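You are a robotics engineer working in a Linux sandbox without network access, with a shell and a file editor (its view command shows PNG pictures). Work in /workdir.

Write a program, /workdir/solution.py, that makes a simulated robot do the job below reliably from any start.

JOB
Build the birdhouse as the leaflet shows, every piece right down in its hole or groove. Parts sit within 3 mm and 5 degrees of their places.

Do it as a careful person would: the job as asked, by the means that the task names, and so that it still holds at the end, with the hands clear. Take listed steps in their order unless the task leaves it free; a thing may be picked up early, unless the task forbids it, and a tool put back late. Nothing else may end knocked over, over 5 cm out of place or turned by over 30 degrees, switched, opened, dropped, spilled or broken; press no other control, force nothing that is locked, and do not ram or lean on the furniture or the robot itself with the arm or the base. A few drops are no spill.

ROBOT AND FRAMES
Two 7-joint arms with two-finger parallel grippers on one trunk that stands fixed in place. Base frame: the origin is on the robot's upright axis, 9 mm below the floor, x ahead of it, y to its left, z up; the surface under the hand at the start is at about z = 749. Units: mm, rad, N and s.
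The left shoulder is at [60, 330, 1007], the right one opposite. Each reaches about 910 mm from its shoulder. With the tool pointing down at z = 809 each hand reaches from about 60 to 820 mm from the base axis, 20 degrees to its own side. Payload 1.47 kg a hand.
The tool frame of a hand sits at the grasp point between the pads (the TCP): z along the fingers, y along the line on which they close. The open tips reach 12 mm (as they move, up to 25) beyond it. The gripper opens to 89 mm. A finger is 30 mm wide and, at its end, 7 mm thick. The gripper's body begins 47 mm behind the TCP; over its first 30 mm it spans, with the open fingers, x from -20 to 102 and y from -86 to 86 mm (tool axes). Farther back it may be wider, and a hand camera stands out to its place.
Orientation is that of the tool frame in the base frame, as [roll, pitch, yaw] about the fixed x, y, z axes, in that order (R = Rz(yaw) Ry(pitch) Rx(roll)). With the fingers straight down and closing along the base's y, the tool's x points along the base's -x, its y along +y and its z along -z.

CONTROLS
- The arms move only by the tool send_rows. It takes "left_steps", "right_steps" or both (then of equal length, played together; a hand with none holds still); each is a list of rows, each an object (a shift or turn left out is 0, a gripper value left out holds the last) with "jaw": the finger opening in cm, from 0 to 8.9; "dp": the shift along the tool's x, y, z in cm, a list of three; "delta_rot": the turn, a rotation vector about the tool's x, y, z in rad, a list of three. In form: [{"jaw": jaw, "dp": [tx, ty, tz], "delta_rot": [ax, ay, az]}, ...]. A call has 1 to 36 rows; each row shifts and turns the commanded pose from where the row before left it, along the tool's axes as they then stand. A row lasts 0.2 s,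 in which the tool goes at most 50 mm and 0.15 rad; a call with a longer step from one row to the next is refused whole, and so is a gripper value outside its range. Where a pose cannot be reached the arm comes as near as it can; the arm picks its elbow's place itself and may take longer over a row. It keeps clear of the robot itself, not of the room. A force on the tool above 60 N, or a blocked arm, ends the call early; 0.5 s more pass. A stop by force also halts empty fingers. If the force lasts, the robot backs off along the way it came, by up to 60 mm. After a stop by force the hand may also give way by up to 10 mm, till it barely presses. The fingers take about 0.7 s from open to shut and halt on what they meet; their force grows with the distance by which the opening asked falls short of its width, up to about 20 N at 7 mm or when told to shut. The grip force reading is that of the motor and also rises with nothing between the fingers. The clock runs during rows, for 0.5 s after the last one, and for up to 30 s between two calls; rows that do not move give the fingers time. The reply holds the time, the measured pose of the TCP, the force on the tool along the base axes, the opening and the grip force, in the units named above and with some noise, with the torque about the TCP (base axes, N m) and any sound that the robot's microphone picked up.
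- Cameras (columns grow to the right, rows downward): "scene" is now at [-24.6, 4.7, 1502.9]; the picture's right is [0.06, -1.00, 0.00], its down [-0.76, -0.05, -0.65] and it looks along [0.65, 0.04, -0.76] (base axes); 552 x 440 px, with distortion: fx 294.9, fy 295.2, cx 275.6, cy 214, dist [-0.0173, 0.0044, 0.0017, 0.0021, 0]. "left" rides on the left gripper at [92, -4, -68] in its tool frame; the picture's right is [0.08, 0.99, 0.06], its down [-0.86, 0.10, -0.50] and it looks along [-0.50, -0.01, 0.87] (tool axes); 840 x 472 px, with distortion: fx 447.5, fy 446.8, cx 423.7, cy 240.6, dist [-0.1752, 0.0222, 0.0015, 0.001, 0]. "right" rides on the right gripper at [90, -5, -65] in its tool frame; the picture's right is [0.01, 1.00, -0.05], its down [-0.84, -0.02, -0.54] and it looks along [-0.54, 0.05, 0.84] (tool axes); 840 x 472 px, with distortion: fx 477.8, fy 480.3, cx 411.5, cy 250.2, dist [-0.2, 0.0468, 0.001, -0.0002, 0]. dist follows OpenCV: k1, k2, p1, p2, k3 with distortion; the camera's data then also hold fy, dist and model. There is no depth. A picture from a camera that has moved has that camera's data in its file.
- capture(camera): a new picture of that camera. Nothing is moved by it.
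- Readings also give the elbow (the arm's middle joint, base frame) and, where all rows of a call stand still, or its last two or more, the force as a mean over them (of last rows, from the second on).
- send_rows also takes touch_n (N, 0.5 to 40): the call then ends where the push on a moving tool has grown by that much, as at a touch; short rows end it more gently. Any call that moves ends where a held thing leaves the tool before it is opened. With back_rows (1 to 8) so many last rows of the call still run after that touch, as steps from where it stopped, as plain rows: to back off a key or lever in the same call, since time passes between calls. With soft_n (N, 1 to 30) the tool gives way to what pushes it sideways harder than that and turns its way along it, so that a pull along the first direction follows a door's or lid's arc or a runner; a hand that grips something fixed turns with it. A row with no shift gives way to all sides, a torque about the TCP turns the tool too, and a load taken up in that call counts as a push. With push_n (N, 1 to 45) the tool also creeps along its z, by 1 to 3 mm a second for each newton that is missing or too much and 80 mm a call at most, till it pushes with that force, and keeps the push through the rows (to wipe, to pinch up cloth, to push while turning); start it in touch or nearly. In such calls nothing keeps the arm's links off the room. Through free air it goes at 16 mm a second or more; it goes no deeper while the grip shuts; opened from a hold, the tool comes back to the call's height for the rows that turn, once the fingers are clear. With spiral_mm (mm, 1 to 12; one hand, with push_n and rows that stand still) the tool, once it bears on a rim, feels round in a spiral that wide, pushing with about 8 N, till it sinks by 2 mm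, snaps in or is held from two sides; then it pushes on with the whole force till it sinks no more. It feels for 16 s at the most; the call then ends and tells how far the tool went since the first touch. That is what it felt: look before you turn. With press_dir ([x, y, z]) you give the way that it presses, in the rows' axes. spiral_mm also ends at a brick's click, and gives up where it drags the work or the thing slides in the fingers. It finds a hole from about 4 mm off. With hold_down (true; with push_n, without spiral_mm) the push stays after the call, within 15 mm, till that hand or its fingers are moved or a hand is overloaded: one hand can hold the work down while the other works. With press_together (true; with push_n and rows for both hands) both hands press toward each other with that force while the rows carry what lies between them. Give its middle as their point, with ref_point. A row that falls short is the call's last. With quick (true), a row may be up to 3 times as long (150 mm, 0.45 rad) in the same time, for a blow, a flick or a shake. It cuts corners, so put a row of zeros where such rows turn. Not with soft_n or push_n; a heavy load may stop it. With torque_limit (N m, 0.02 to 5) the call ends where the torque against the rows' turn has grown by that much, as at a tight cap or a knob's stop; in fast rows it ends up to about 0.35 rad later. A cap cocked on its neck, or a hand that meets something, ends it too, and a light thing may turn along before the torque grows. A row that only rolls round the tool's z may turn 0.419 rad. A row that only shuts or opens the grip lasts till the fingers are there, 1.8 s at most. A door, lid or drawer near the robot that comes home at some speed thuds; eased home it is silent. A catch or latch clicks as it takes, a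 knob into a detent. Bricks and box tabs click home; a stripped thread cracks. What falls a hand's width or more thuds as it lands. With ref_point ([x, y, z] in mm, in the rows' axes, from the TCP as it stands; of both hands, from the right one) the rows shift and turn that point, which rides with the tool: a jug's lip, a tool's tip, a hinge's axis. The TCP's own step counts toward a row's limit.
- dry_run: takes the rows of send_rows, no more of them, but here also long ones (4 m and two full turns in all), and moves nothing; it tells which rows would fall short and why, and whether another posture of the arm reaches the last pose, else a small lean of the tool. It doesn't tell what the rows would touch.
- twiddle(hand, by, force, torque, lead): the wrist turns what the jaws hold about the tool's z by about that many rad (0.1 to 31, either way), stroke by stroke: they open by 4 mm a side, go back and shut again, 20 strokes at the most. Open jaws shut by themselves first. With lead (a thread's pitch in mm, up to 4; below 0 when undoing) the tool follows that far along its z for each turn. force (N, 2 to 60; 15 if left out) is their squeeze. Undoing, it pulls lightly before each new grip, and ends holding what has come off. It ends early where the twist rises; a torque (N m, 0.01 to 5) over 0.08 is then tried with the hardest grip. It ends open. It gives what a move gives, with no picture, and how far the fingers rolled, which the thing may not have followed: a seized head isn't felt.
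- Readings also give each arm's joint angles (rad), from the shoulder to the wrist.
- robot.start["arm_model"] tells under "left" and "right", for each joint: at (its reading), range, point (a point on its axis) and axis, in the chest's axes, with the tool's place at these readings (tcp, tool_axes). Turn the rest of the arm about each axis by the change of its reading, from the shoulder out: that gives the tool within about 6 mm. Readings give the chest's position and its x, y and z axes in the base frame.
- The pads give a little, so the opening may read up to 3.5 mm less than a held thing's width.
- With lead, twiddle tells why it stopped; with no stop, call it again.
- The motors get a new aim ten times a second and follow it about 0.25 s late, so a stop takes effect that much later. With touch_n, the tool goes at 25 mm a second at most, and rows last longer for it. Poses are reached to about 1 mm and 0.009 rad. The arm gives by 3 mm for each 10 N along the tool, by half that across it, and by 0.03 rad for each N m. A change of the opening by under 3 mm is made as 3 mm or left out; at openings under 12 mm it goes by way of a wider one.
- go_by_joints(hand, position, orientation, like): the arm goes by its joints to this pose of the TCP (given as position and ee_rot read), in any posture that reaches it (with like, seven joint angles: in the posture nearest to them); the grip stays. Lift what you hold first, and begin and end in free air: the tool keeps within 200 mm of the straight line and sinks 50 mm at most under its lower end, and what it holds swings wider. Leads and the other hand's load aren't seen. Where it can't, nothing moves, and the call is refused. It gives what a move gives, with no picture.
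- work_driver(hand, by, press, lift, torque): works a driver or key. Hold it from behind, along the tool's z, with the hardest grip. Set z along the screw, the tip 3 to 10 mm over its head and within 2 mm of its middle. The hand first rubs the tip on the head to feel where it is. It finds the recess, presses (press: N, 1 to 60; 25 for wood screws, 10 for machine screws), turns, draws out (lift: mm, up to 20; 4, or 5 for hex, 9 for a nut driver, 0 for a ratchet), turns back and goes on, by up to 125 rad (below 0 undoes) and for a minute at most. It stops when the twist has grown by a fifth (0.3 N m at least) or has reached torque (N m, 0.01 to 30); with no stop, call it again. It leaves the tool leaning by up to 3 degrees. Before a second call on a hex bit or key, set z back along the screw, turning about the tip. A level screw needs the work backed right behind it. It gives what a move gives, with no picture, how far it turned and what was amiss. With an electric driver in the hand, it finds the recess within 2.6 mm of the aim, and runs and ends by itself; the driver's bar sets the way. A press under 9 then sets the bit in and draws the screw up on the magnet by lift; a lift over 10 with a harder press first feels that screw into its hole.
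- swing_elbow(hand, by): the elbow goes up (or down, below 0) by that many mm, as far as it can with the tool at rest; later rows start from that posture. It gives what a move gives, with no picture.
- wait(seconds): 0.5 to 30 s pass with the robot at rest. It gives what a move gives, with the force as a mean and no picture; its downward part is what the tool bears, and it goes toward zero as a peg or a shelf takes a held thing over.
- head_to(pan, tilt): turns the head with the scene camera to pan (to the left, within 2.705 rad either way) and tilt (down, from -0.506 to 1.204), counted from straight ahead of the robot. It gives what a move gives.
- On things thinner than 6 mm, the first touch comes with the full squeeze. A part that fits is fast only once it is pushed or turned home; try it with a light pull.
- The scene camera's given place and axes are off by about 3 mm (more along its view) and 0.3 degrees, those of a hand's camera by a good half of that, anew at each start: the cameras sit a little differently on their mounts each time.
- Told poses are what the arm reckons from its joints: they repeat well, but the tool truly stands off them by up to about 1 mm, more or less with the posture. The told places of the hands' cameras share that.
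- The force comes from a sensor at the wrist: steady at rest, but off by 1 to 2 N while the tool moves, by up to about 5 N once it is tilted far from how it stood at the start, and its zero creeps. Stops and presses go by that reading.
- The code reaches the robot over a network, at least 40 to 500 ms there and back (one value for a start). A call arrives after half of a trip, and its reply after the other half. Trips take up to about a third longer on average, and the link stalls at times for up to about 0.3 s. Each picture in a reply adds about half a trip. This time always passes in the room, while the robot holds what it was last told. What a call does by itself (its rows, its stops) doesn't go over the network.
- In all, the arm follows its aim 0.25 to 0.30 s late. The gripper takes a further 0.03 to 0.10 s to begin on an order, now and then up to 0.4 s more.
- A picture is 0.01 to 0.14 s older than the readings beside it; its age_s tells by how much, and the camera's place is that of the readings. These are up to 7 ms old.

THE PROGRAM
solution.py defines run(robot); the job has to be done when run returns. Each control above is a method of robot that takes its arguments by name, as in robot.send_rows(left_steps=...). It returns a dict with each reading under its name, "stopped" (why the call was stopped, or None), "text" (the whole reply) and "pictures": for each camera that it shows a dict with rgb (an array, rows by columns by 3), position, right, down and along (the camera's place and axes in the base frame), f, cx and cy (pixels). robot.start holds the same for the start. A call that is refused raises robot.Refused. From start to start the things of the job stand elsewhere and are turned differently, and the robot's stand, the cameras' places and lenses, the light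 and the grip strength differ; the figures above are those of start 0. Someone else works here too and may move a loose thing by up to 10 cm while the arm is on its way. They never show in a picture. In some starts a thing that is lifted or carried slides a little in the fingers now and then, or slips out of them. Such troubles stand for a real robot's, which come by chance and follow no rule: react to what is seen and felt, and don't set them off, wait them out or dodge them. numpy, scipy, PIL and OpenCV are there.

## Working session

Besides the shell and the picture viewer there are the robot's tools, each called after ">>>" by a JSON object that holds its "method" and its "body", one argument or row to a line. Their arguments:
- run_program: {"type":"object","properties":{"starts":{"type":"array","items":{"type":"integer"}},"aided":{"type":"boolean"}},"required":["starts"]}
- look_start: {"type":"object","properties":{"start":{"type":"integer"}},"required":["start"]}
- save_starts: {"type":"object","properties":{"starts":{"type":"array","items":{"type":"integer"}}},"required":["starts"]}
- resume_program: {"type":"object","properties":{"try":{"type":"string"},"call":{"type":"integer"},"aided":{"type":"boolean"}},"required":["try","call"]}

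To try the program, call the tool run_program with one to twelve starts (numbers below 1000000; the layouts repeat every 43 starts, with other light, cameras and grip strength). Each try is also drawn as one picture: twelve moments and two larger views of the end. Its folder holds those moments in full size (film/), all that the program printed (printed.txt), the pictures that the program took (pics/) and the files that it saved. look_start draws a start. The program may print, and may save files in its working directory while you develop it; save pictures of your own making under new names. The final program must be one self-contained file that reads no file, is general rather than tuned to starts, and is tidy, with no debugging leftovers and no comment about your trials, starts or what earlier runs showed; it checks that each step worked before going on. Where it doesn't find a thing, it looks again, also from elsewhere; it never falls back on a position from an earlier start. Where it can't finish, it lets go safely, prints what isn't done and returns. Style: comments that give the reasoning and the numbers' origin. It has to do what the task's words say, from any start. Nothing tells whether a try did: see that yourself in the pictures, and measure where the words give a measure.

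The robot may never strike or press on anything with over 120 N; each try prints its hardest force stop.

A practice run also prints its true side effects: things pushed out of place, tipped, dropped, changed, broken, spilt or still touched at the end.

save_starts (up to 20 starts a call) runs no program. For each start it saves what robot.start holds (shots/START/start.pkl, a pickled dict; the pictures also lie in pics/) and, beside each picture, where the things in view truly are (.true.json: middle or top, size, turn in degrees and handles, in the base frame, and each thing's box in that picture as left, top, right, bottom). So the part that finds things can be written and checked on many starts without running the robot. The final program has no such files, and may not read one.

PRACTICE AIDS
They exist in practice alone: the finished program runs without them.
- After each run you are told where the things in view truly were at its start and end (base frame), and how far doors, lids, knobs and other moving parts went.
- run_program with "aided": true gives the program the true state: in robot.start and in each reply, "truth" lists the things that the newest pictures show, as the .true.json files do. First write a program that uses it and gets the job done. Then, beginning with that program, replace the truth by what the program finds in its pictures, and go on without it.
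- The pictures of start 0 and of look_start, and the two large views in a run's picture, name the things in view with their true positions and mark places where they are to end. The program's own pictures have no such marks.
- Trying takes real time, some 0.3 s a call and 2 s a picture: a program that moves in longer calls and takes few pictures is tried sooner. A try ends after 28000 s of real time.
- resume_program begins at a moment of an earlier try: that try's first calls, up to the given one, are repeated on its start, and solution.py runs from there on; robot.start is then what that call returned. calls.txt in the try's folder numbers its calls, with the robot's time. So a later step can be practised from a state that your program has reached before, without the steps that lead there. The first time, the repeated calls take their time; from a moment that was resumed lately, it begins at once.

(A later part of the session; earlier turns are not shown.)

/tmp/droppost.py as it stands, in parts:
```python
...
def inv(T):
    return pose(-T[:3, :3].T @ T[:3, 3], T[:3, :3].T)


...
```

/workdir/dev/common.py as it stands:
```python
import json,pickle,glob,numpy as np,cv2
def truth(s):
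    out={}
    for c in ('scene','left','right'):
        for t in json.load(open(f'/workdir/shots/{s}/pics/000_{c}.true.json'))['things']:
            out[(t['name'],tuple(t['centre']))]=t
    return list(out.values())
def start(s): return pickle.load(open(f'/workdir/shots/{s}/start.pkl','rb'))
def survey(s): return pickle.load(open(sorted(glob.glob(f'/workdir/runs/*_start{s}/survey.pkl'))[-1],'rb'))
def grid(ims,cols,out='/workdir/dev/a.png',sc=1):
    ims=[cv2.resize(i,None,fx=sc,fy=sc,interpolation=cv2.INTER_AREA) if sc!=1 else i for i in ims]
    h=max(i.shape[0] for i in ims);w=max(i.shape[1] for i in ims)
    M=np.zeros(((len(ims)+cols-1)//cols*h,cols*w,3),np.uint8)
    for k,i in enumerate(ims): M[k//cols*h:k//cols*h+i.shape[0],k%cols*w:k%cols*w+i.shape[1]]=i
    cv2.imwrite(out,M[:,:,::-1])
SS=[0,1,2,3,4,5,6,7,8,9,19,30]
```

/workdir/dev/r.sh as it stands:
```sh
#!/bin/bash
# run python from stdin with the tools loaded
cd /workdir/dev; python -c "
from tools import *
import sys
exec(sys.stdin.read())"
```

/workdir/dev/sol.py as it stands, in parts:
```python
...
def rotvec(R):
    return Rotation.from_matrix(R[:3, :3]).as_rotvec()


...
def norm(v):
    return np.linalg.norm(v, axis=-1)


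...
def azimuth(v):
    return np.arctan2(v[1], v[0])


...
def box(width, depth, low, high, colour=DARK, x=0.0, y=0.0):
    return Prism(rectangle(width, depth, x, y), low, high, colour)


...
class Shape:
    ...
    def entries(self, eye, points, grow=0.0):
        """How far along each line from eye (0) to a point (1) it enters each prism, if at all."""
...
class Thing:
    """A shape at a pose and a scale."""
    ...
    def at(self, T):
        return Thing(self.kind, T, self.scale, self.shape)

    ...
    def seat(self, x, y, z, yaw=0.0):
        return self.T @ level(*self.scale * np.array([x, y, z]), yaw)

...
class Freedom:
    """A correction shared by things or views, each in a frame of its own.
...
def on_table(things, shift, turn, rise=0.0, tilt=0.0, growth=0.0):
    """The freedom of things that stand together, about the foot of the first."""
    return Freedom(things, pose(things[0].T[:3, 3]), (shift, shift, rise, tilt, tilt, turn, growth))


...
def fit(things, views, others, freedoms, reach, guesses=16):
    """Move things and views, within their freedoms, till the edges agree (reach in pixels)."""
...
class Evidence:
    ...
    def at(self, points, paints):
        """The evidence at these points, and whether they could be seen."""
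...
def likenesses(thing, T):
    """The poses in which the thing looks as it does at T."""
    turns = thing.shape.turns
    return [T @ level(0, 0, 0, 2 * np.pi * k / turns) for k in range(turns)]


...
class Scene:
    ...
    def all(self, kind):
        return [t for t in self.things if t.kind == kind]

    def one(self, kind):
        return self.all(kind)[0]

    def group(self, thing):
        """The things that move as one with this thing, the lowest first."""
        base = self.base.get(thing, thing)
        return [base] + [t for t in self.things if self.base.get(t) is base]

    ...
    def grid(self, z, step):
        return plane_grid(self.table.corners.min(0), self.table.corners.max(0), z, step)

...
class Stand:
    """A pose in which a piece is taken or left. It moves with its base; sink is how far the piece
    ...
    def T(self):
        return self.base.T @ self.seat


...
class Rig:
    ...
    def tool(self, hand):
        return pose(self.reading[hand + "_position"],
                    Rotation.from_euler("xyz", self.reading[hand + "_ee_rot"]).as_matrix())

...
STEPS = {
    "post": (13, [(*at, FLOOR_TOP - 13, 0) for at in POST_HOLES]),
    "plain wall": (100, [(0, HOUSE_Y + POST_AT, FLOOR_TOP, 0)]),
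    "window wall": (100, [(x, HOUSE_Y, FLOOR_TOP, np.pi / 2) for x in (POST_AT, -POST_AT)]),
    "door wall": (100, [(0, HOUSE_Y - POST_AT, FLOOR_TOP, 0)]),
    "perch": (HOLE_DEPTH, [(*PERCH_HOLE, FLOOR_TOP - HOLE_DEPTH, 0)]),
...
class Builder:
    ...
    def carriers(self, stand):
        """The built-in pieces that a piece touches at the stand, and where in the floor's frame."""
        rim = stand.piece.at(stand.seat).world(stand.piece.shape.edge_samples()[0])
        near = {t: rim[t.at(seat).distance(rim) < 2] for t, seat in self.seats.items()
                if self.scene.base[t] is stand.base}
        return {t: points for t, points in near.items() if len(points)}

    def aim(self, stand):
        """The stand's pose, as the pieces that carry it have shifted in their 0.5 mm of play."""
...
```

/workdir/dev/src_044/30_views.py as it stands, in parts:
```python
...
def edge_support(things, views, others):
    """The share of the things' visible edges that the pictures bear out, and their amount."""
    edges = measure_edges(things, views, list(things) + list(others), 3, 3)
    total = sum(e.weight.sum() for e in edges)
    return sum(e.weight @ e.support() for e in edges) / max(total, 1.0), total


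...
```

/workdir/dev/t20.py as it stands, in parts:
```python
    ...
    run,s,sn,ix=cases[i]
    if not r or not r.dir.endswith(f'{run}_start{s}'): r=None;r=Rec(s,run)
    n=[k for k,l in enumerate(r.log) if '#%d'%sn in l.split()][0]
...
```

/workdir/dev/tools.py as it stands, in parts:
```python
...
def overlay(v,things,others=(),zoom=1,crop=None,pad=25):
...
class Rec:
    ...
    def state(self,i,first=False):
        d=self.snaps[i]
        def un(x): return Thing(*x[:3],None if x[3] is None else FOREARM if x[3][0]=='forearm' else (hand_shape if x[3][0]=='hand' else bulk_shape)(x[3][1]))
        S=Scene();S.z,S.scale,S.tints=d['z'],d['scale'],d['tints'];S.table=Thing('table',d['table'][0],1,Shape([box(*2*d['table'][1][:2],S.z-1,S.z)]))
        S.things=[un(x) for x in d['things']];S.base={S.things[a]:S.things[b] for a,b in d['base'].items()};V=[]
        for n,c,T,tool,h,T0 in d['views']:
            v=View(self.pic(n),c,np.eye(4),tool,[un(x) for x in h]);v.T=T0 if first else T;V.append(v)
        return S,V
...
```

```bash
cd /workdir/dev; ./r.sh <<'EOF'
r=Rec(213,'044')
ims=[]
for i in (59,63,64):
    S,V=r.state(i)
    c=[t for t in S.all('post')]
    ims+=[overlay(v,S.group(S.one('floor'))+S.all('door wall'),zoom=560,crop=c,pad=25) for v in V]
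grid(ims,2)
for name,k,o,l in r.calls:
    if 141<=l<=152 and name in('send_rows','go_by_joints'):
        h=k.get('hand') or ('left' if 'left_steps' in k else 'right')
        print(l,name,h,len(k.get(h+'_steps',[])),k.get('touch_n'),o['time'],o[h+'_position'],o[h+'_contact_force'],o[h+'_elbow'],o['stopped'])
EOF
```

```text
142 send_rows left 2 None 503.5 [390.5, 145.5, 848.9] [0.3, 0.3, -0.3] [76.0, 316.9, 1303.9] None
142 send_rows left 7 None 505.6 [388.9, 145.8, 935.5] [0.4, 0.0, -0.4] [30.9, 336.0, 1303.1] None
145 send_rows right 36 None 515.0 [376.9, -21.4, 1179.5] [0.6, 0.4, 0.2] [70.1, -326.8, 1304.1] None
145 send_rows right 11 None 517.8 [534.2, -65.0, 1178.7] [0.6, 0.6, 0.0] [274.0, -265.9, 1204.1] None
145 send_rows right 7 None 520.0 [586.7, -35.4, 999.5] [0.3, 0.5, 0.2] [258.9, -240.1, 1208.9] None
145 send_rows left 21 None 524.8 [288.8, 514.2, 936.3] [0.1, 0.2, -0.4] [-47.1, 268.9, 1277.9] None
145 send_rows left 2 6 526.0 [289.2, 515.3, 931.4] [0.0, -0.1, -0.3] [-41.9, 272.0, 1281.0] None
145 send_rows left 2 None 527.2 [289.2, 515.2, 931.4] [-0.1, 0.0, -0.2] [-41.9, 272.0, 1281.0] None
146 send_rows left 6 6 530.1 [288.3, 514.4, 890.7] [0.0, 0.0, 0.0] [-28.8, 281.0, 1286.9] None
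147 send_rows left 8 6 533.5 [290.0, 516.0, 837.1] [0.2, 0.2, -0.1] [5.9, 303.9, 1299.0] None
147 send_rows left 2 None 535.2 [289.9, 516.0, 837.2] [-0.4, 0.4, -0.2] [5.9, 303.9, 1299.0] None
148 send_rows left 6 None 537.1 [290.1, 516.1, 859.4] [0.0, -0.1, -0.5] [-9.9, 293.9, 1294.2] None
148 send_rows left 16 None 541.1 [480.2, 129.5, 990.5] [-0.1, 0.2, -0.8] [98.0, 307.1, 1301.1] None
148 go_by_joints left 0 None 542.5 [480.1, 129.7, 990.2] [0.1, -0.1, -0.7] [99.9, 310.1, 1301.2] None
148 send_rows left 4 6 544.5 [478.3, 129.6, 965.5] [0.2, 0.1, -0.8] [101.9, 309.0, 1300.9] None
151 send_rows left 5 12 546.9 [479.8, 128.3, 954.0] [0.1, -0.1, -0.5] [108.1, 307.0, 1299.9] None
151 send_rows left 2 12 548.0 [478.7, 128.2, 954.4] [0.1, 0.2, -0.7] [107.0, 307.0, 1300.1] None
```

View /workdir/dev/a.png

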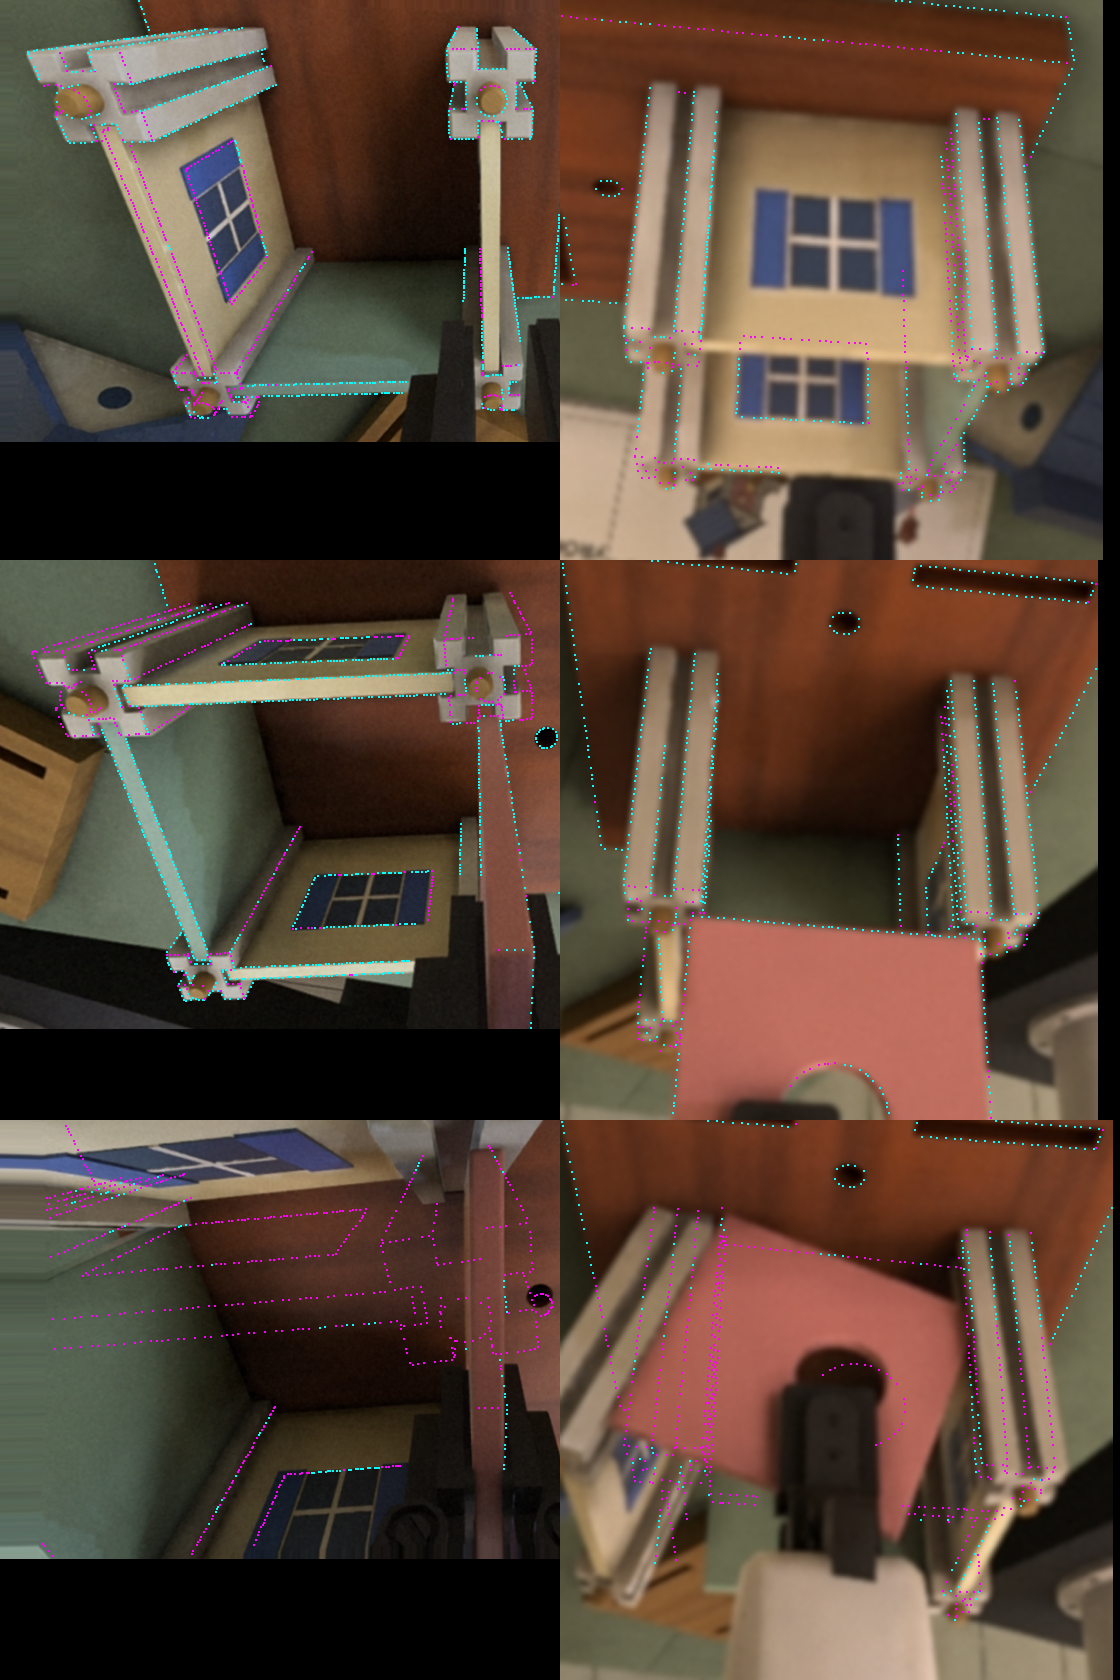

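```bash
cd /workdir/dev; cat > t25.py <<'EOF'
from tools import *
import glob,sys
rows=[]
for f in sorted(glob.glob('/workdir/runs/0[3-9][0-9]_start*/rec.pkl')):
    run,s=f.split('/')[3].split('_start')
    if run<sys.argv[1]: continue
    r=Rec(int(s),run)
    if not any(l.startswith('found') for l in r.log[:12]): continue
    kind=None
    for n,l in enumerate(r.log):
        if l and l[0]!=' ' and '(' in l and l.split(' (')[0] in STEPS: kind=l.split(' (')[0]
        if l.startswith('   error'):
            C=[(k,o) for name,k,o,ll in r.calls if ll==n+1 and name=='send_rows']
            P=[(k,o) for name,k,o,ll in r.calls if ll<=n and name=='send_rows'][-1]
            if not C: continue
            h='left' if 'left_steps' in C[0][0] else 'right'
            f0=np.array(P[1][h+'_contact_force'])
            sn=int(r.log[n-1].split('#')[1]) if '#' in r.log[n-1] else -1
            rows.append((run,int(s),kind,sn,[(round(o[h+'_contact_force'][2]-f0[2],1),round(norm((o[h+'_contact_force']-f0)[:2]),1),bool(o['stopped'])) for k,o in C]))
pickle.dump(rows,open('/tmp/entries.pkl','wb'))
for kind in STEPS:
    R=[x for x in rows if x[2]==kind];f=np.array([x[4][0][0] for x in R])
    print(kind,len(R),'stops',sum(any(c[2] for c in x[4]) for x in R),'first stroke Fz pct',np.percentile(f,[50,80,90,95,100]))
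    if STEPS[kind][0]>20:
        g=np.array([x[4][1][0] for x in R if len(x[4])>1]);print('    second',np.percentile(g,[50,80,90,95,100]))
        for x in R:
            if x[4][0][0]>2 or any(c[2] for c in x[4][:2]) or (len(x[4])>1 and x[4][1][0]>3): print('      ',x[0],x[1],x[3],[tuple(map(float,c)) for c in x[4]])
EOF
python t25.py 030; sed -n '/^class Freedom/,/^def fit/p' src/30_views.py
```

```text
post 160 stops 4 first stroke Fz pct [4.9 6.  6.6 7.2 9.3]
plain wall 31 stops 2 first stroke Fz pct [0.   0.2  0.3  0.45 7.9 ]
    second [0.1 0.3 0.4 0.5 0.7]
       043 155 45 [(7.9, 1.4, 0.0), (0.7, 0.2, 1.0)]
window wall 54 stops 0 first stroke Fz pct [0.05 0.3  0.4  0.43 3.5 ]
    second [0.1  0.3  0.38 0.44 0.9 ]
       042 160 57 [(3.5, 0.6, 0.0)]
door wall 27 stops 3 first stroke Fz pct [0.   0.28 0.52 4.55 8.1 ]
    second [0.1  0.3  0.8  1.12 4.2 ]
       042 160 68 [(6.2, 1.8, 0.0)]
       044 213 63 [(8.1, 1.5, 0.0), (1.2, 1.3, 1.0)]
       044 213 75 [(0.0, 0.4, 0.0), (0.7, 1.8, 1.0)]
       044 213 87 [(0.2, 0.2, 0.0), (4.2, 0.6, 0.0), (0.8, 0.5, 1.0)]
perch 23 stops 0 first stroke Fz pct [4.5  6.   6.38 6.85 8.4 ]
fence 48 stops 2 first stroke Fz pct [6.4  7.4  8.16 8.37 8.7 ]
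ceiling 19 stops 0 first stroke Fz pct [4.9  5.64 5.74 5.93 6.2 ]
roof 17 stops 0 first stroke Fz pct [0.1  0.2  0.3  0.34 0.5 ]
    second [0.   0.28 0.48 0.6  0.6 ]
chimney 23 stops 3 first stroke Fz pct [4.   4.56 7.02 9.04 9.6 ]
class Freedom:
    """A correction shared by things or views, each in a frame of its own.

    spread gives the expected size of its shift (3), its turn (3) and, if there is a seventh
    value, its change of scale. The correction is kept in units of the spread."""

    def __init__(self, members, frames, spread):
        frames = frames if isinstance(frames, list) else [frames] * len(members)
        self.frames = dict(zip(members, frames))
        self.spread = np.r_[spread, np.zeros(7 - len(spread))]
        self.used = np.flatnonzero(self.spread)
        self.value = np.zeros(len(self.used))

    def jacobian(self, edges):
        for member, sign in ((edges.thing, 1), (edges.view, -1)):
            if member in self.frames:
                A = self.frames[member]
                arm = edges.points - A[:3, 3]
                J = np.c_[edges.gain @ A[:3, :3], np.cross(arm, edges.gain) @ A[:3, :3],
                          (arm * edges.gain).sum(1)]
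                return sign * (J * self.spread)[:, self.used]
        return np.zeros((len(edges.points), len(self.used)))

    def move(self, step):
        self.value += step
        d = np.zeros(7)
        d[self.used] = step * self.spread[self.used]
        for member, A in self.frames.items():
            local = inv(A) @ member.T
            if d[6]:
                local[:3, 3] *= 1 + d[6]
                member.scale *= 1 + d[6]
            member.T = A @ pose(d[:3], rot(d[3:6])) @ local
            self.frames[member] = A @ pose(d[:3])


class Rounding:
    """The freedom of a thing to look a little slimmer in a view, lest it be taken to be farther."""

    used, value = [0], np.zeros(1)

    def __init__(self, thing, view):
        self.thing, self.view = thing, view

    def jacobian(self, edges):
        own = edges.thing is self.thing and edges.view is self.view
        return own * FINEST * (edges.gain * edges.outward).sum(1, keepdims=True)

    def move(self, step):
        """The shape itself stays as it is."""


def on_table(things, shift, turn, rise=0.0, tilt=0.0, growth=0.0):
    """The freedom of things that stand together, about the foot of the first."""
    return Freedom(things, pose(things[0].T[:3, 3]), (shift, shift, rise, tilt, tilt, turn, growth))


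def arm_errors(views):
    """The told poses are off by up to 1 mm, differently in each posture of the arm."""
    return [Freedom([v], v.tool, (0.5, 0.5, 0.5, 0.001, 0.001, 0.001)) for v in views
            if v.tool is not None]


def mount_errors(views):
    """How each camera may sit off its told place: the scene camera by 3 mm and 0.3 degrees."""
    freedoms = []
    for camera in sorted({v.camera for v in views}):
        own = [v for v in views if v.camera == camera]
        spread = np.array([3, 3, 4, 0.006, 0.006, 0.006]) * (1 if camera == "scene" else 0.55)
        freedoms.append(Freedom(own, [v.T for v in own], spread))
    return freedoms


def settle_mounts(views):
    """Give all views of a camera their mean correction, and return it for each camera."""
    mounts = {}
    for camera in {v.camera for v in views}:
        own = [inv(v.told) @ v.T for v in views if v.camera == camera]
        mounts[camera] = pose(np.mean(own, 0)[:3, 3], rot(np.mean([rotvec(T) for T in own], 0)))
    for view in views:
        view.T = view.told @ mounts[view.camera]
    return mounts


def solve_edges(edges, freedoms, reach, guesses):
    """The corrections that best lay the samples on picture edges, from several first guesses.

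    Each sample is drawn softly to its candidates, within a width that shrinks to a pixel."""
    J = np.vstack([np.hstack([f.jacobian(e) for f in freedoms]) for e in edges])
    offset, strength, weight = (np.concatenate([getattr(e, name) for e in edges])
                                for name in ("offset", "strength", "weight"))
    weight = 0.5 * weight  # neighbouring samples share their errors
    so_far = np.concatenate([f.value for f in freedoms])
    steps = np.random.default_rng(0).normal(size=(guesses, len(so_far)))
    moved = np.sqrt(((steps @ J.T) ** 2).mean(1))
    steps *= np.minimum(1, 0.6 * reach / np.maximum(moved, 1e-6))[:, None]
    steps[:3] = 0
    first_width = np.r_[reach / 3, reach / 2, 1.0, np.full(guesses, reach / 6)][:guesses]
    for progress in np.minimum(np.linspace(0, 1.3, 13), 1):
        width = (np.maximum(first_width, 1.0) ** (1 - progress) * 0.9 ** progress)[:, None]
        miss = offset - (steps @ J.T)[..., None]
        pull = strength * np.exp(-0.5 * (miss / width[..., None]) ** 2)
        total = pull.sum(2)
        trust = weight / (total + 0.2) / width
        H = np.swapaxes((trust * total)[..., None] * J, 1, 2) @ J + np.eye(len(so_far))
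        g = (trust * (pull * miss).sum(2)) @ J - so_far - steps
        steps = steps + np.linalg.solve(H, g[..., None])[..., 0]
    merit = np.log(pull.max(2) + 0.2) @ weight - 0.5 * ((so_far + steps) ** 2).sum(1)
    return steps[np.argmax(merit)]


def fit(things, views, others, freedoms, reach, guesses=16):
```

```bash
cd /workdir/dev; f(){ grep -n -B$3 -A$4 -E "#$2( |$)" /workdir/runs/$1/log.txt | grep -v "track\|in fingers" | sed -E 's/ +/ /g; s/stopped in row.*hand\)://; s/; the commanded.*//' | cut -c1-150; echo; }; f 043_start155 45 6 24;  f 042_start160 57 6 16; f 042_start160 68 6 16; ./r.sh <<'EOF'
ims=[]
for run,s,i,k in (('043',155,45,'plain wall'),('042',160,57,'window wall'),('042',160,68,'door wall')):
    r=Rec(s,run);S,V=r.state(i)
    w=min(S.all(k),key=lambda t:norm(t.middle-V[0].tool[:3,3]))
    c=[Thing('x',w.T,1,Shape([box(130,24,-20,10)]))]
    ims+=[overlay(v,S.group(S.one('floor'))+[w],zoom=500,crop=c,pad=15) for v in V]
grid(ims[::2]+ims[1::2],3)
EOF
```

```text
99- grip 5.9 5.953 [-0.4, 0.3, 0.0] off [ 0.97 -0.32 0.6 ]
100- base 0.779 [-0.22 0.06 0.28]
102- measure slid [0.82 0.28 0.38] [-0.22 -0.08 -0.07] err [ 0.22 -0.31 115.05] [-0.11 -0.09 0.14] #44
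103- base 0.782 [-0.16 -0.2 0.18]
105: measure slid [ 0.72 -0.02 0.59] [-0.37 -0.06 -0.06] err [ -0.54 -0.2 103.18] [-0.15 -0.08 0.24] #45
106- error [ -0.54 0.6 103.28] [-0.15 -0.08 0.24]
107- down [ 2.87 5.93 98.82] [0.1, 0.0, 0.1] True
108- base 0.748 [ 0.08 0.24 -0.05]
110- measure slid [ 0.48 -0.29 0.33] [ 0.15 0.04 -0.03] err [ 2.33 5.21 98.63] [ 2.17 -0.54 0.46] #46
111- FELT [ 3.52 2.36 97.19] None
112- down [ 7.78 8.07 95.55] [0.0, 0.0, -0.7] True
113- base 0.775 [-0.06 0.16 -0.07]
115- measure slid [ 0.51 -3.06 1.09] [ 7.98 -0.25 -0.34] err [ 8.32 17.52 98.14] [12.41 -1.79 1.7 ] #47
116- MISSED
117- base 0.777 [ 0.03 -0.26 -0.16]
119- measure slid [ 0.33 -3.19 1.1 ] [ 8.01 -0.71 -0.04] err [ 0.24 0.66 102.87] [ 0.24 -0.65 0.27] #48
120- error [ 0.03 -0.01 103.2 ] [-0.29 0.43 -0.27]
121- down [-0.21 1.16 1. ] [-1.5, -2.3, 6.1] False
122- base 0.833 [0.22 0.04 0.4 ]
124- measure slid [ 0.53 -3.26 1.19] [ 8.05 -1.21 -0.08] err [0.37 0.78 0.67] [-0.05 0.1 0.01] #49
125- check 0.827 0.774 [ 0.01 0.01 -0.14] [ 0.03 -0.07 0.02] #50
126-window wall (55, 26)
127- plan 0.137 ('right', np.float64(5.952749726610936), 0) to floor [406.67 56.07 765.24] play 14 t 456.8

130- grip 6.0 6.049 [0.6, -0.1, 0.3] off [ 0.58 -0.62 0.64]
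131- base 0.75 [-0.71 -0.41 0.06]
133- measure slid [ 0.3 0.59 -0.16] [0.09 0.26 0.08] err [ 0.52 1.98 30.56] [0.37 0.16 0.28] #56
134- base 0.654 [0.17 0.15 0.2 ]
136: measure slid [ 0.54 1.06 -0.12] [-0.13 0.18 0.17] err [ 0.15 0.09 17.93] [-0.42 0.08 -0.18] #57
137- error [-0.23 0.5 18.16] [ 0.26 -0.39 0.2 ]
138- down [ 0.27 0.7 -0.14] [0.3, 0.6, 3.5] False
139- base 0.684 [ 0.04 0.18 -0.1 ]
141- measure slid [ 0.43 -0.02 -0.06] [0.04 0.17 0.15] err [ 0.16 -0.31 0.08] [ 0.43 -0.4 0.18] #58
142- plan 0.409 ('left', np.float64(6.0486413309669675), -0.15) to floor [447.73 177.28 758.6 ] play 14 t 547.0
145- grip 6.0 6.049 [0.2, -0.2, -0.1] off [ 0.27 -0.53 -0.07]
146- base 0.686 [-0.93 -0.38 0.16]
148- measure slid [-0.27 0.15 1.05] [-0.12 -0.3 0.26] err [ 1.32 0.94 117.37] [ 0.12 -0.6 0.47] #61
149- base 0.685 [-0.02 0.43 -0.35]
151- measure slid [-0.38 0.48 0.52] [ 0.03 -0.24 0.2 ] err [ 0.37 -0.18 104.7 ] [-0.31 0.26 -0.1 ] #62
152- error [ -0.06 -0.23 104.79] [-0.34 -0.26 -0.17]

162- grip 6.0 6.049 [0.4, 0.2, 0.5] off [ 0.26 -0.79 -0.1 ]
163- base 0.777 [ 0.02 -0.16 -0.28]
165- measure slid [-0.1 0.54 -0.15] [ 0.22 0.22 -0.16] err [-0.2 1.82 29.88] [ 0.11 0.27 -0.04] #67
166- base 0.659 [-0.13 0.03 -0.12]
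168: measure slid [-0.18 0.49 -0.04] [-0.23 0.06 -0.28] err [ 0.17 -0.78 18.1 ] [-0.34 0.12 -0.22] #68
169- error [ 0.19 -0.03 18.18] [ 0.23 0.1 -0.22]
170- down [0.64 0.32 0.29] [-1.4, 0.3, 6.5] False
171- base 0.672 [0.09 0.25 0.35]
173- measure slid [-0.06 0.05 -0.35] [0.3 0.28 0.11] err [ 0.16 0.4 -0.11] [0.59 0.37 0.3 ] #69
174- plan 0.98 ('left', np.float64(6.0486413309669675), 0) to floor [511.28 221.94 758.2 ] play 14 t 647.3
177- grip 6.0 6.049 [0.5, -0.5, 0.3] off [0.3 0.08 0.17]
178- base 0.728 [-0.04 -0.39 0.48]
180- measure slid [0.25 0.81 0.81] [-0.71 0.01 -0.12] err [ 1.09 0.78 117.47] [-0.7 -0.31 0.22] #72
181- base 0.724 [-0.15 -0.07 -0.01]
183- measure slid [0.16 0.64 1.06] [-0.58 -0.03 -0.05] err [ 0.09 -0.11 105.01] [ 0.09 -0.25 -0.12] #73
184- error [ 0.09 -0.11 105.01] [ 0.09 -0.25 -0.12]
```

View /workdir/dev/a.png

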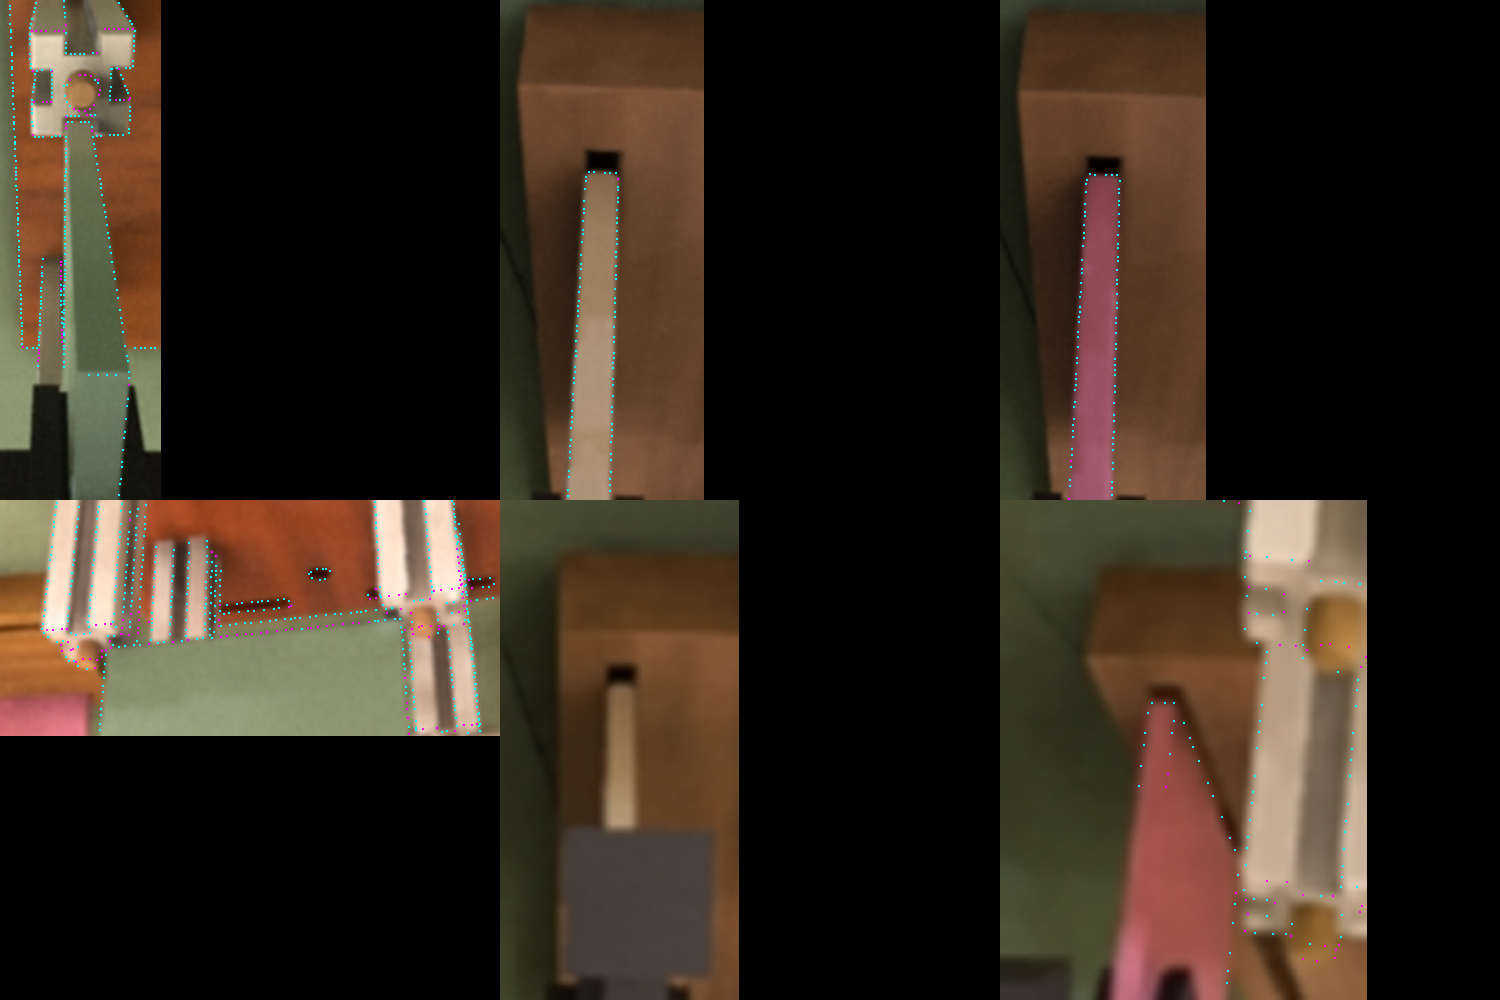

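```bash
cd /workdir/dev; ./r.sh <<'EOF'
np.set_printoptions(precision=1)
r=Rec(213,'044')
for i in (45,46,47,50,51,52,53,56,57,58,59,62,63):
    d=r.snaps[i];th=[Thing(*x[:3]) for x in d['things']];F=[t for t in th if t.kind=='floor'][0];fi=th.index(F)
    out=[]
    for a,b in d['base'].items():
        if b==fi:
            t=th[a];p=min(STEPS[t.kind][1],key=lambda p:norm(F.seat(*p)[:3,3]-t.T[:3,3]));D=inv(F.T)@t.T
            y=np.degrees(azimuth(D[:3,0]));out.append('%s(%d,%d) %.1f %.1f %.1f°'%(t.kind[:2],p[0],p[1],*(D[:2,3]-t.scale*np.array(p[:2])),(y+45)%90-45))
    print(i,F.T[:3,3],round(np.degrees(azimuth(F.T[:3,0])),2),' | '.join(out))
for i in (58,59,62,63):
    S,V=r.state(i);V0=r.state(i,True)[1]
    print(i,[(v.camera,(v.T-v0.T)[:3,3]) for v,v0 in zip(V,V0)],[[round(edge_support([t],[v],S.things)[0],2) for t in S.group(S.one('floor'))] for v in V])
EOF
sed -n '1,/^class Freedom/p' src/30_views.py
```

```text
45 [450.6 149.2 741.5] 28.67 po(55,81) 0.8 -0.4 0.2° | po(-55,81) 0.6 -0.3 -0.1° | po(55,-29) 0.7 -0.2 -0.1° | po(-55,-29) 0.7 -0.0 -0.1°
46 [450.7 149.  741.6] 28.77 po(55,81) 1.0 -0.4 -0.5° | po(-55,81) 0.7 -0.3 -0.0° | po(55,-29) 0.7 -0.2 -0.1° | po(-55,-29) 0.7 -0.0 -0.1°
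47 [450.6 149.1 741.7] 28.77 po(55,81) 1.0 -0.4 -0.5° | po(-55,81) 0.7 -0.3 -0.0° | po(55,-29) 0.7 -0.2 -0.1° | po(-55,-29) 0.7 -0.0 -0.1°
50 [450.8 149.  742.1] 28.75 po(55,81) 0.8 -0.4 -0.9° | po(-55,81) 0.7 -0.3 -0.0° | po(55,-29) 0.6 -0.5 -0.5° | po(-55,-29) 0.7 -0.0 -0.1° | pl(0,81) 0.9 -1.2 0.0°
51 [450.8 148.6 742.1] 28.77 po(55,81) 0.8 -0.5 -0.9° | po(-55,81) 0.7 -0.3 -0.0° | po(55,-29) 0.5 -0.6 -0.6° | po(-55,-29) 0.7 -0.0 -0.1° | pl(0,81) 0.9 -1.2 0.0°
52 [451.1 148.6 741.9] 28.6 po(55,81) 0.7 -0.5 -1.2° | po(-55,81) 0.7 -0.3 -0.0° | po(55,-29) 0.4 -2.9 0.2° | po(-55,-29) 0.7 -0.0 -0.1° | pl(0,81) 0.9 -1.2 0.0°
53 [450.6 149.2 741.7] 28.85 po(55,81) 0.7 -0.5 -1.2° | po(-55,81) 0.7 -0.3 -0.0° | po(55,-29) 0.4 -2.9 0.2° | po(-55,-29) 0.7 -0.0 -0.1° | pl(0,81) 0.9 -1.2 0.0°
56 [450.8 149.  741.9] 28.9 po(55,81) 0.7 -0.5 -1.2° | po(-55,81) 0.8 -0.7 -0.8° | po(55,-29) 0.4 -2.9 0.2° | po(-55,-29) 0.2 -0.4 -0.1° | pl(0,81) 0.9 -1.2 0.0° | wi(55,26) -0.6 -1.4 -0.1°
57 [450.9 149.1 741.9] 28.88 po(55,81) 0.7 -0.5 -1.2° | po(-55,81) 0.7 -0.8 -1.1° | po(55,-29) 0.4 -2.9 0.2° | po(-55,-29) 0.2 -0.5 -0.3° | pl(0,81) 0.9 -1.2 0.0° | wi(55,26) -0.6 -1.4 -0.1°
58 [450.  150.8 741.5] 28.68 po(55,81) 0.7 -0.5 -1.2° | po(-55,81) 0.7 -0.8 -0.8° | po(55,-29) 0.4 -2.9 0.2° | po(-55,-29) 0.5 -2.2 -0.9° | pl(0,81) 0.9 -1.2 0.0° | wi(55,26) -0.6 -1.4 -0.1°
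59 [449.7 150.5 741.3] 28.83 po(55,81) 0.7 -0.5 -1.2° | po(-55,81) 0.7 -0.8 -0.8° | po(55,-29) 0.4 -2.9 0.2° | po(-55,-29) 0.5 -2.2 -0.9° | pl(0,81) 0.9 -1.2 0.0° | wi(55,26) -0.6 -1.4 -0.1°
62 [451.6 149.2 742.4] 28.65 po(55,81) 0.7 -0.5 -1.2° | po(-55,81) 0.7 -0.8 -0.8° | po(55,-29) 0.1 -3.4 0.9° | po(-55,-29) 0.1 -1.2 3.1° | pl(0,81) 0.9 -1.2 0.0° | wi(55,26) -0.6 -1.4 -0.1° | wi(-55,26) 0.7 -1.4 -0.1°
63 [451.3 149.3 742.5] 28.66 po(55,81) 0.7 -0.5 -1.2° | po(-55,81) 0.7 -0.8 -0.8° | po(55,-29) 0.0 -3.6 1.0° | po(-55,-29) -0.3 -1.1 4.1° | pl(0,81) 0.9 -1.2 0.0° | wi(55,26) -0.6 -1.4 -0.1° | wi(-55,26) 0.7 -1.4 -0.1°
58 [('left', array([0., 0., 0.])), ('right', array([ 0.4,  0. , -0.1]))] [[np.float64(0.77), np.float64(0.46), 0.0, np.float64(0.71), np.float64(0.85), 0.0, np.float64(0.23)], [np.float64(0.69), np.float64(0.49), np.float64(0.75), np.float64(0.68), np.float64(0.52), np.float64(0.4), np.float64(0.76)]]
59 [('left', array([-0. , -0. ,  0.6])), ('right', array([ 0.1, -0.2, -0.2]))] [[np.float64(0.72), np.float64(0.25), np.float64(0.69), np.float64(0.81), np.float64(0.74), np.float64(0.76), np.float64(0.08)], [np.float64(0.61), np.float64(0.35), np.float64(0.65), np.float64(0.69), np.float64(0.41), np.float64(0.4), np.float64(0.74)]]
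62 [('left', array([0., 0., 0.])), ('right', array([0.9, 0.1, 0. ]))] [[np.float64(0.8), np.float64(0.18), np.float64(0.51), np.float64(0.89), np.float64(0.21), np.float64(0.82), np.float64(0.68), np.float64(0.8)], [np.float64(0.8), np.float64(0.48), np.float64(0.53), np.float64(0.68), np.float64(0.8), 0.0, np.float64(0.7), np.float64(0.71)]]
63 [('left', array([0., 0., 0.])), ('right', array([0.6, 0.1, 0.2]))] [[np.float64(0.78), np.float64(0.2), np.float64(0.52), np.float64(0.96), np.float64(0.2), np.float64(0.82), np.float64(0.66), np.float64(0.79)], [np.float64(0.8), np.float64(0.37), np.float64(0.56), np.float64(0.69), np.float64(0.8), 0.0, np.float64(0.57), np.float64(0.73)]]
# ----------------------------------------------------------------------------------------------
# Pictures, and the fit of shapes to their edges
# ----------------------------------------------------------------------------------------------

FINEST = 0.4  # mm: the edges are rounded by about this, so finer pixels are taken together


def hidden(eye, points, things, owner=None):
    """Which points can't be seen from eye. Things other than the owner count 0.6 mm larger."""
    out = np.zeros(len(points), bool)
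    rays = unit(points - eye)
    for thing in things:
        to = thing.middle - eye
        near = ~out & (to @ to - np.maximum(rays @ to, 0) ** 2 < (thing.radius + 1) ** 2)
        if near.any():
            grow = -0.1 if thing is owner else 1.5 if thing.kind == "hand" else 0.6
            entries = thing.shape.entries(thing.local(eye), thing.local(points[near]), grow)
            out[near] = entries.min(1) < 1
    return out


def tints(rgb):
    """For each pixel: log R/G, log G/B and log G."""
    return np.log(np.maximum(rgb, 0) + 8) @ np.array([[1, 0, 0], [-1, 1, 1], [0, -1, 0]], "f")


class View:
    """A picture, undistorted; T is the camera's pose (x right, y down, z along the view)."""

    def __init__(self, picture, camera, correction, tool=None, hands=()):
        self.camera, self.tool, self.hands = camera, tool, list(hands)
        axes = np.array([picture["right"], picture["down"], picture["along"]]).T
        self.told = pose(picture["position"], Rotation.from_matrix(axes).as_matrix())
        self.T = self.told @ correction
        self.f = float(picture["f"])
        height, width = picture["rgb"].shape[:2]
        lens = np.array([[self.f, 0, picture["cx"]], [0, picture.get("fy", self.f), picture["cy"]],
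                         [0, 0, 1]])
        self.size = np.array([int(1.2 * width), int(1.12 * height)])  # room for the barrel
        self.centre = np.round(self.size / 2) + lens[:2, 2] % 1
        ideal = np.array([[self.f, 0, self.centre[0]], [0, self.f, self.centre[1]], [0, 0, 1]])
        u, v = cv2.initUndistortRectifyMap(lens, np.array(picture.get("dist", np.zeros(5)), float),
                                           None, ideal, tuple(self.size), cv2.CV_32FC1)
        self.valid = (u > 2) & (v > 2) & (u < width - 3) & (v < height - 3)
        smooth = cv2.GaussianBlur(picture["rgb"].astype(np.uint16) * 128, (0, 0), 0.6)
        self.fine = cv2.remap(smooth, u, v, cv2.INTER_CUBIC, borderMode=cv2.BORDER_REPLICATE)

    @property
    def eye(self):
        return self.T[:3, 3]

    def project(self, points):
        c = (points - self.eye) @ self.T[:3, :3]
        depth = np.maximum(c[..., 2], 1.0)
        return self.f * c[..., :2] / depth[..., None] + self.centre, depth

    def shows(self, pixels):
        u, v = np.moveaxis(np.clip(np.round(pixels), 0, self.size - 1).astype(int), -1, 0)
        return self.valid[v, u] & (pixels > 2).all(-1) & (pixels < self.size - 3).all(-1)

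    def sample(self, pixels):
        flat = pixels.reshape(len(pixels), -1, 2).astype(np.float32)
        out = cv2.remap(self.fine, flat, None, cv2.INTER_LINEAR, borderMode=cv2.BORDER_REPLICATE)
        return out.reshape(pixels.shape[:-1] + (3,)) / np.float32(128)


def visible_edges(thing, view, others, spacing):
    """Samples of the edges in sight, spacing pixels apart: place, direction, outward, weight."""
    p, d, n1, n2 = thing.shape.edge_samples()
    to_eye = thing.local(view.eye) - p
    far = norm(to_eye)
    c1, c2, lengthwise = ((v * to_eye).sum(1) / far for v in (n1, n2, d))
    bend = (n1 * n2).sum(1)
    outline = c1 * c2 < 0
    # A crease is fainter than an outline, merges with it on a face seen edge-on, and doesn't
    # exist between the facets of a round thing.
    crease = np.select([bend > 0.9999, bend < 0.9], [1.0, 0.5], 0.0)
    weight = np.where(outline, 1.0, crease * np.clip(np.minimum(c1, c2) / 0.15 - 0.5, 0, 1))
    pixel = np.maximum(far / view.f, FINEST)
    share = Shape.EDGE_STEP * np.sqrt(np.maximum(1 - lengthwise ** 2, 0)) / pixel / spacing
    keep = np.flatnonzero((weight > 0) & (np.arange(len(p)) * 0.618034 % 1 < share))
    keep = keep[view.shows(view.project(thing.world(p[keep]))[0])]
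    screens = [thing] + [o for o in others if o is not thing] + view.hands
    keep = keep[~hidden(view.eye, thing.world(p[keep]), screens, thing)]
    R = thing.T[:3, :3]
    return thing.world(p[keep]), d[keep] @ R.T, unit(n1 + n2)[keep] @ R.T, weight[keep]


class Edges:
    """For each visible edge sample of a thing, the picture's edges within reach pixels of it."""

    CANDIDATES = 6

    def __init__(self, thing, view, others, reach, spacing):
        self.thing, self.view = thing, view
        self.points, along, self.outward, self.weight = visible_edges(thing, view, others, spacing)
        if not len(self.points):
            return
        self.pixels, depth = view.project(self.points)
        tangent = unit(view.project(self.points + 0.1 * along)[0] - self.pixels)
        normal = tangent[:, ::-1] * (1, -1)
        coarse = np.maximum(FINEST * view.f / depth, 1)[:, None]
        # Pixels along the normal for each mm that the point moves in the base frame.
        inward = -((self.pixels - view.centre) * normal).sum(1)
        self.gain = np.c_[view.f * normal, inward] / depth[:, None] / coarse @ view.T[:3, :3].T

        across = np.arange(-reach - 2, reach + 3)
        normal, tangent = ((coarse * v)[:, None, None] for v in (normal, tangent))
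        strip = view.sample(self.pixels[:, None, None] + across[:, None] * normal
                            + np.array([-1.5, 0, 1.5])[:, None, None] * tangent)
        profile = strip.mean(1)
        slope = norm(profile[:, 2:] - profile[:, :-2]) / 2
        sideways = norm(strip[:, 2, 2:-2] - strip[:, 0, 2:-2]) / 3
        before, here, after = slope[:, :-2], slope[:, 1:-1], slope[:, 2:]
        contrast = here / (norm(profile[:, 2:-2]) + 60)
        # Grain gives a contrast of about 0.01 a pixel, true edges 0.03 to 0.3.
        strength = contrast ** 2 / (contrast ** 2 + 0.035 ** 2)
        strength *= (here > before) & (here >= after) & (here > 1.7 * sideways)
        peak = across[2:-2] + 0.5 * (before - after) / np.minimum(before + after - 2 * here, -1e-6)
        best = np.argsort(-strength, axis=1)[:, :self.CANDIDATES]
        self.strength = np.take_along_axis(strength, best, 1)
        self.offset = np.where(self.strength > 0, np.take_along_axis(peak, best, 1), 0)

    def support(self):
        """From 0 to 1 for each sample: how well a picture edge lies right on it."""
        return (self.strength * np.exp(-0.5 * (self.offset / 1.1) ** 2)).max(1)


def measure_edges(things, views, others, reach, spacing):
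    found = (Edges(t, v, others, reach, spacing) for t in things for v in views)
    return [e for e in found if len(e.points)]


def edge_support(things, views, others):
    """The share of the things' visible edges that the pictures bear out, and their amount."""
    edges = measure_edges(things, views, list(things) + list(others), 3, 3)
    total = sum(e.weight.sum() for e in edges)
    return sum(e.weight @ e.support() for e in edges) / max(total, 1.0), total


class Freedom:
```

```bash
cd /workdir/dev; cat > t26.py <<'EOF'
from tools import *
import sys
rows=pickle.load(open('/tmp/entries.pkl','rb'));half=int(sys.argv[1]);r=None;out=[]
keys=sorted({x[:2] for x in rows})[half::2]
for run,s,kind,sn,F in rows:
    if (run,s) not in keys or kind in('post','perch','fence') or sn<0: continue
    if not r or not r.dir.endswith(f'{run}_start{s}'): r=None;r=Rec(s,run)
    S,V=r.state(sn);V0=r.state(sn,True)[1];fl=S.one('floor')
    p=min((t for t in S.all(kind) if t not in S.base),key=lambda t:norm(t.middle-V[0].tool[:3,3]))
    place=min(STEPS[kind][1],key=lambda q:norm((fl.seat(*q)-p.T)[:2,3]))
    if norm((fl.seat(*place)-p.T)[:2,3])>20: continue
    B=Builder.__new__(Builder);B.scene=S;B.seats={}
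    for t in S.group(fl)[1:]:
        T=min((L for q in STEPS[t.kind][1] for L in likenesses(t,fl.seat(*q))),key=lambda L:norm(t.at(L).corners-t.corners).max());B.seats[t]=inv(fl.T)@T
    stand=Stand(p,fl,fl.seat(*place),0,0,0);C=list(B.carriers(stand));group=S.group(fl)
    def state(): return B.aim(stand),edge_support(C,V,S.things)[0],max(norm((t.T-fl.T@B.seats[t])[:2,3]) for t in C),stand.T
    A=state()
    for t,seat in B.seats.items(): t.T=fl.T@seat
    V[1].T=V0[1].T
    fr=[Freedom(V[1:],V[1].tool,(0.8,0.8,0.8,0.0015,0.0015,0.0015)),on_table(group,2,0.015,1)]
    fit(group,V,S.things,fr,12,6);N=state()
    fr+=[on_table([t],0.4,0.4/t.shape.high[0]) for t in C]
    fit(group,V,S.things,fr,5);R=state()
    d=lambda a,b:np.r_[(inv(a)@b)[:3,3],np.degrees(rotvec(inv(a)@b)[2])]
    out.append((run,s,kind,sn,d(A[0],N[0]),d(A[0],R[0]),A[1],N[1],R[1],A[2],R[2]))
pickle.dump(out,open(f'/tmp/re{half}.pkl','wb'))
EOF
python t26.py 0 & python t26.py 1; wait; cat > t27.py <<'EOF'
from tools import *
O=sum((pickle.load(open(f'/tmp/re{h}.pkl','rb')) for h in(0,1)),[])
for k in('wall','ceiling','roof','chimney'):
    R=[o for o in O if k in o[2] and not(o[1]==213 and o[3]>63)]
    print(k,len(R),'rms nominal',np.sqrt(np.mean([o[4]**2 for o in R],0)),'refit',np.sqrt(np.mean([o[5]**2 for o in R],0)),'support',np.mean([o[6:9] for o in R],0),'offs',np.percentile([o[9] for o in R],[50,90,100]),np.percentile([o[10] for o in R],[50,90,100]))
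    for o in R:
        if norm(o[5][:2])>0.4: print('    ',*o[:4],o[4],o[5],np.array(o[6:]))
EOF
python t27.py
```

```text
Traceback (most recent call last):
  File "/workdir/dev/t26.py", line 17, in <module>
    A=state()
  File "/workdir/dev/t26.py", line 16, in state
    def state(): return B.aim(stand),edge_support(C,V,S.things)[0],max(norm((t.T-fl.T@B.seats[t])[:2,3]) for t in C),stand.T
                                                                   ~~~^^^^^^^^^^^^^^^^^^^^^^^^^^^^^^^^^^^^^^^^^^^^^^
ValueError: max() iterable argument is empty
Traceback (most recent call last):
  File "/workdir/dev/t27.py", line 2, in <module>
    O=sum((pickle.load(open(f'/tmp/re{h}.pkl','rb')) for h in(0,1)),[])
  File "/workdir/dev/t27.py", line 2, in <genexpr>
    O=sum((pickle.load(open(f'/tmp/re{h}.pkl','rb')) for h in(0,1)),[])
                       ~~~~^^^^^^^^^^^^^^^^^^^^^^^^
FileNotFoundError: [Errno 2] No such file or directory: '/tmp/re0.pkl'
```

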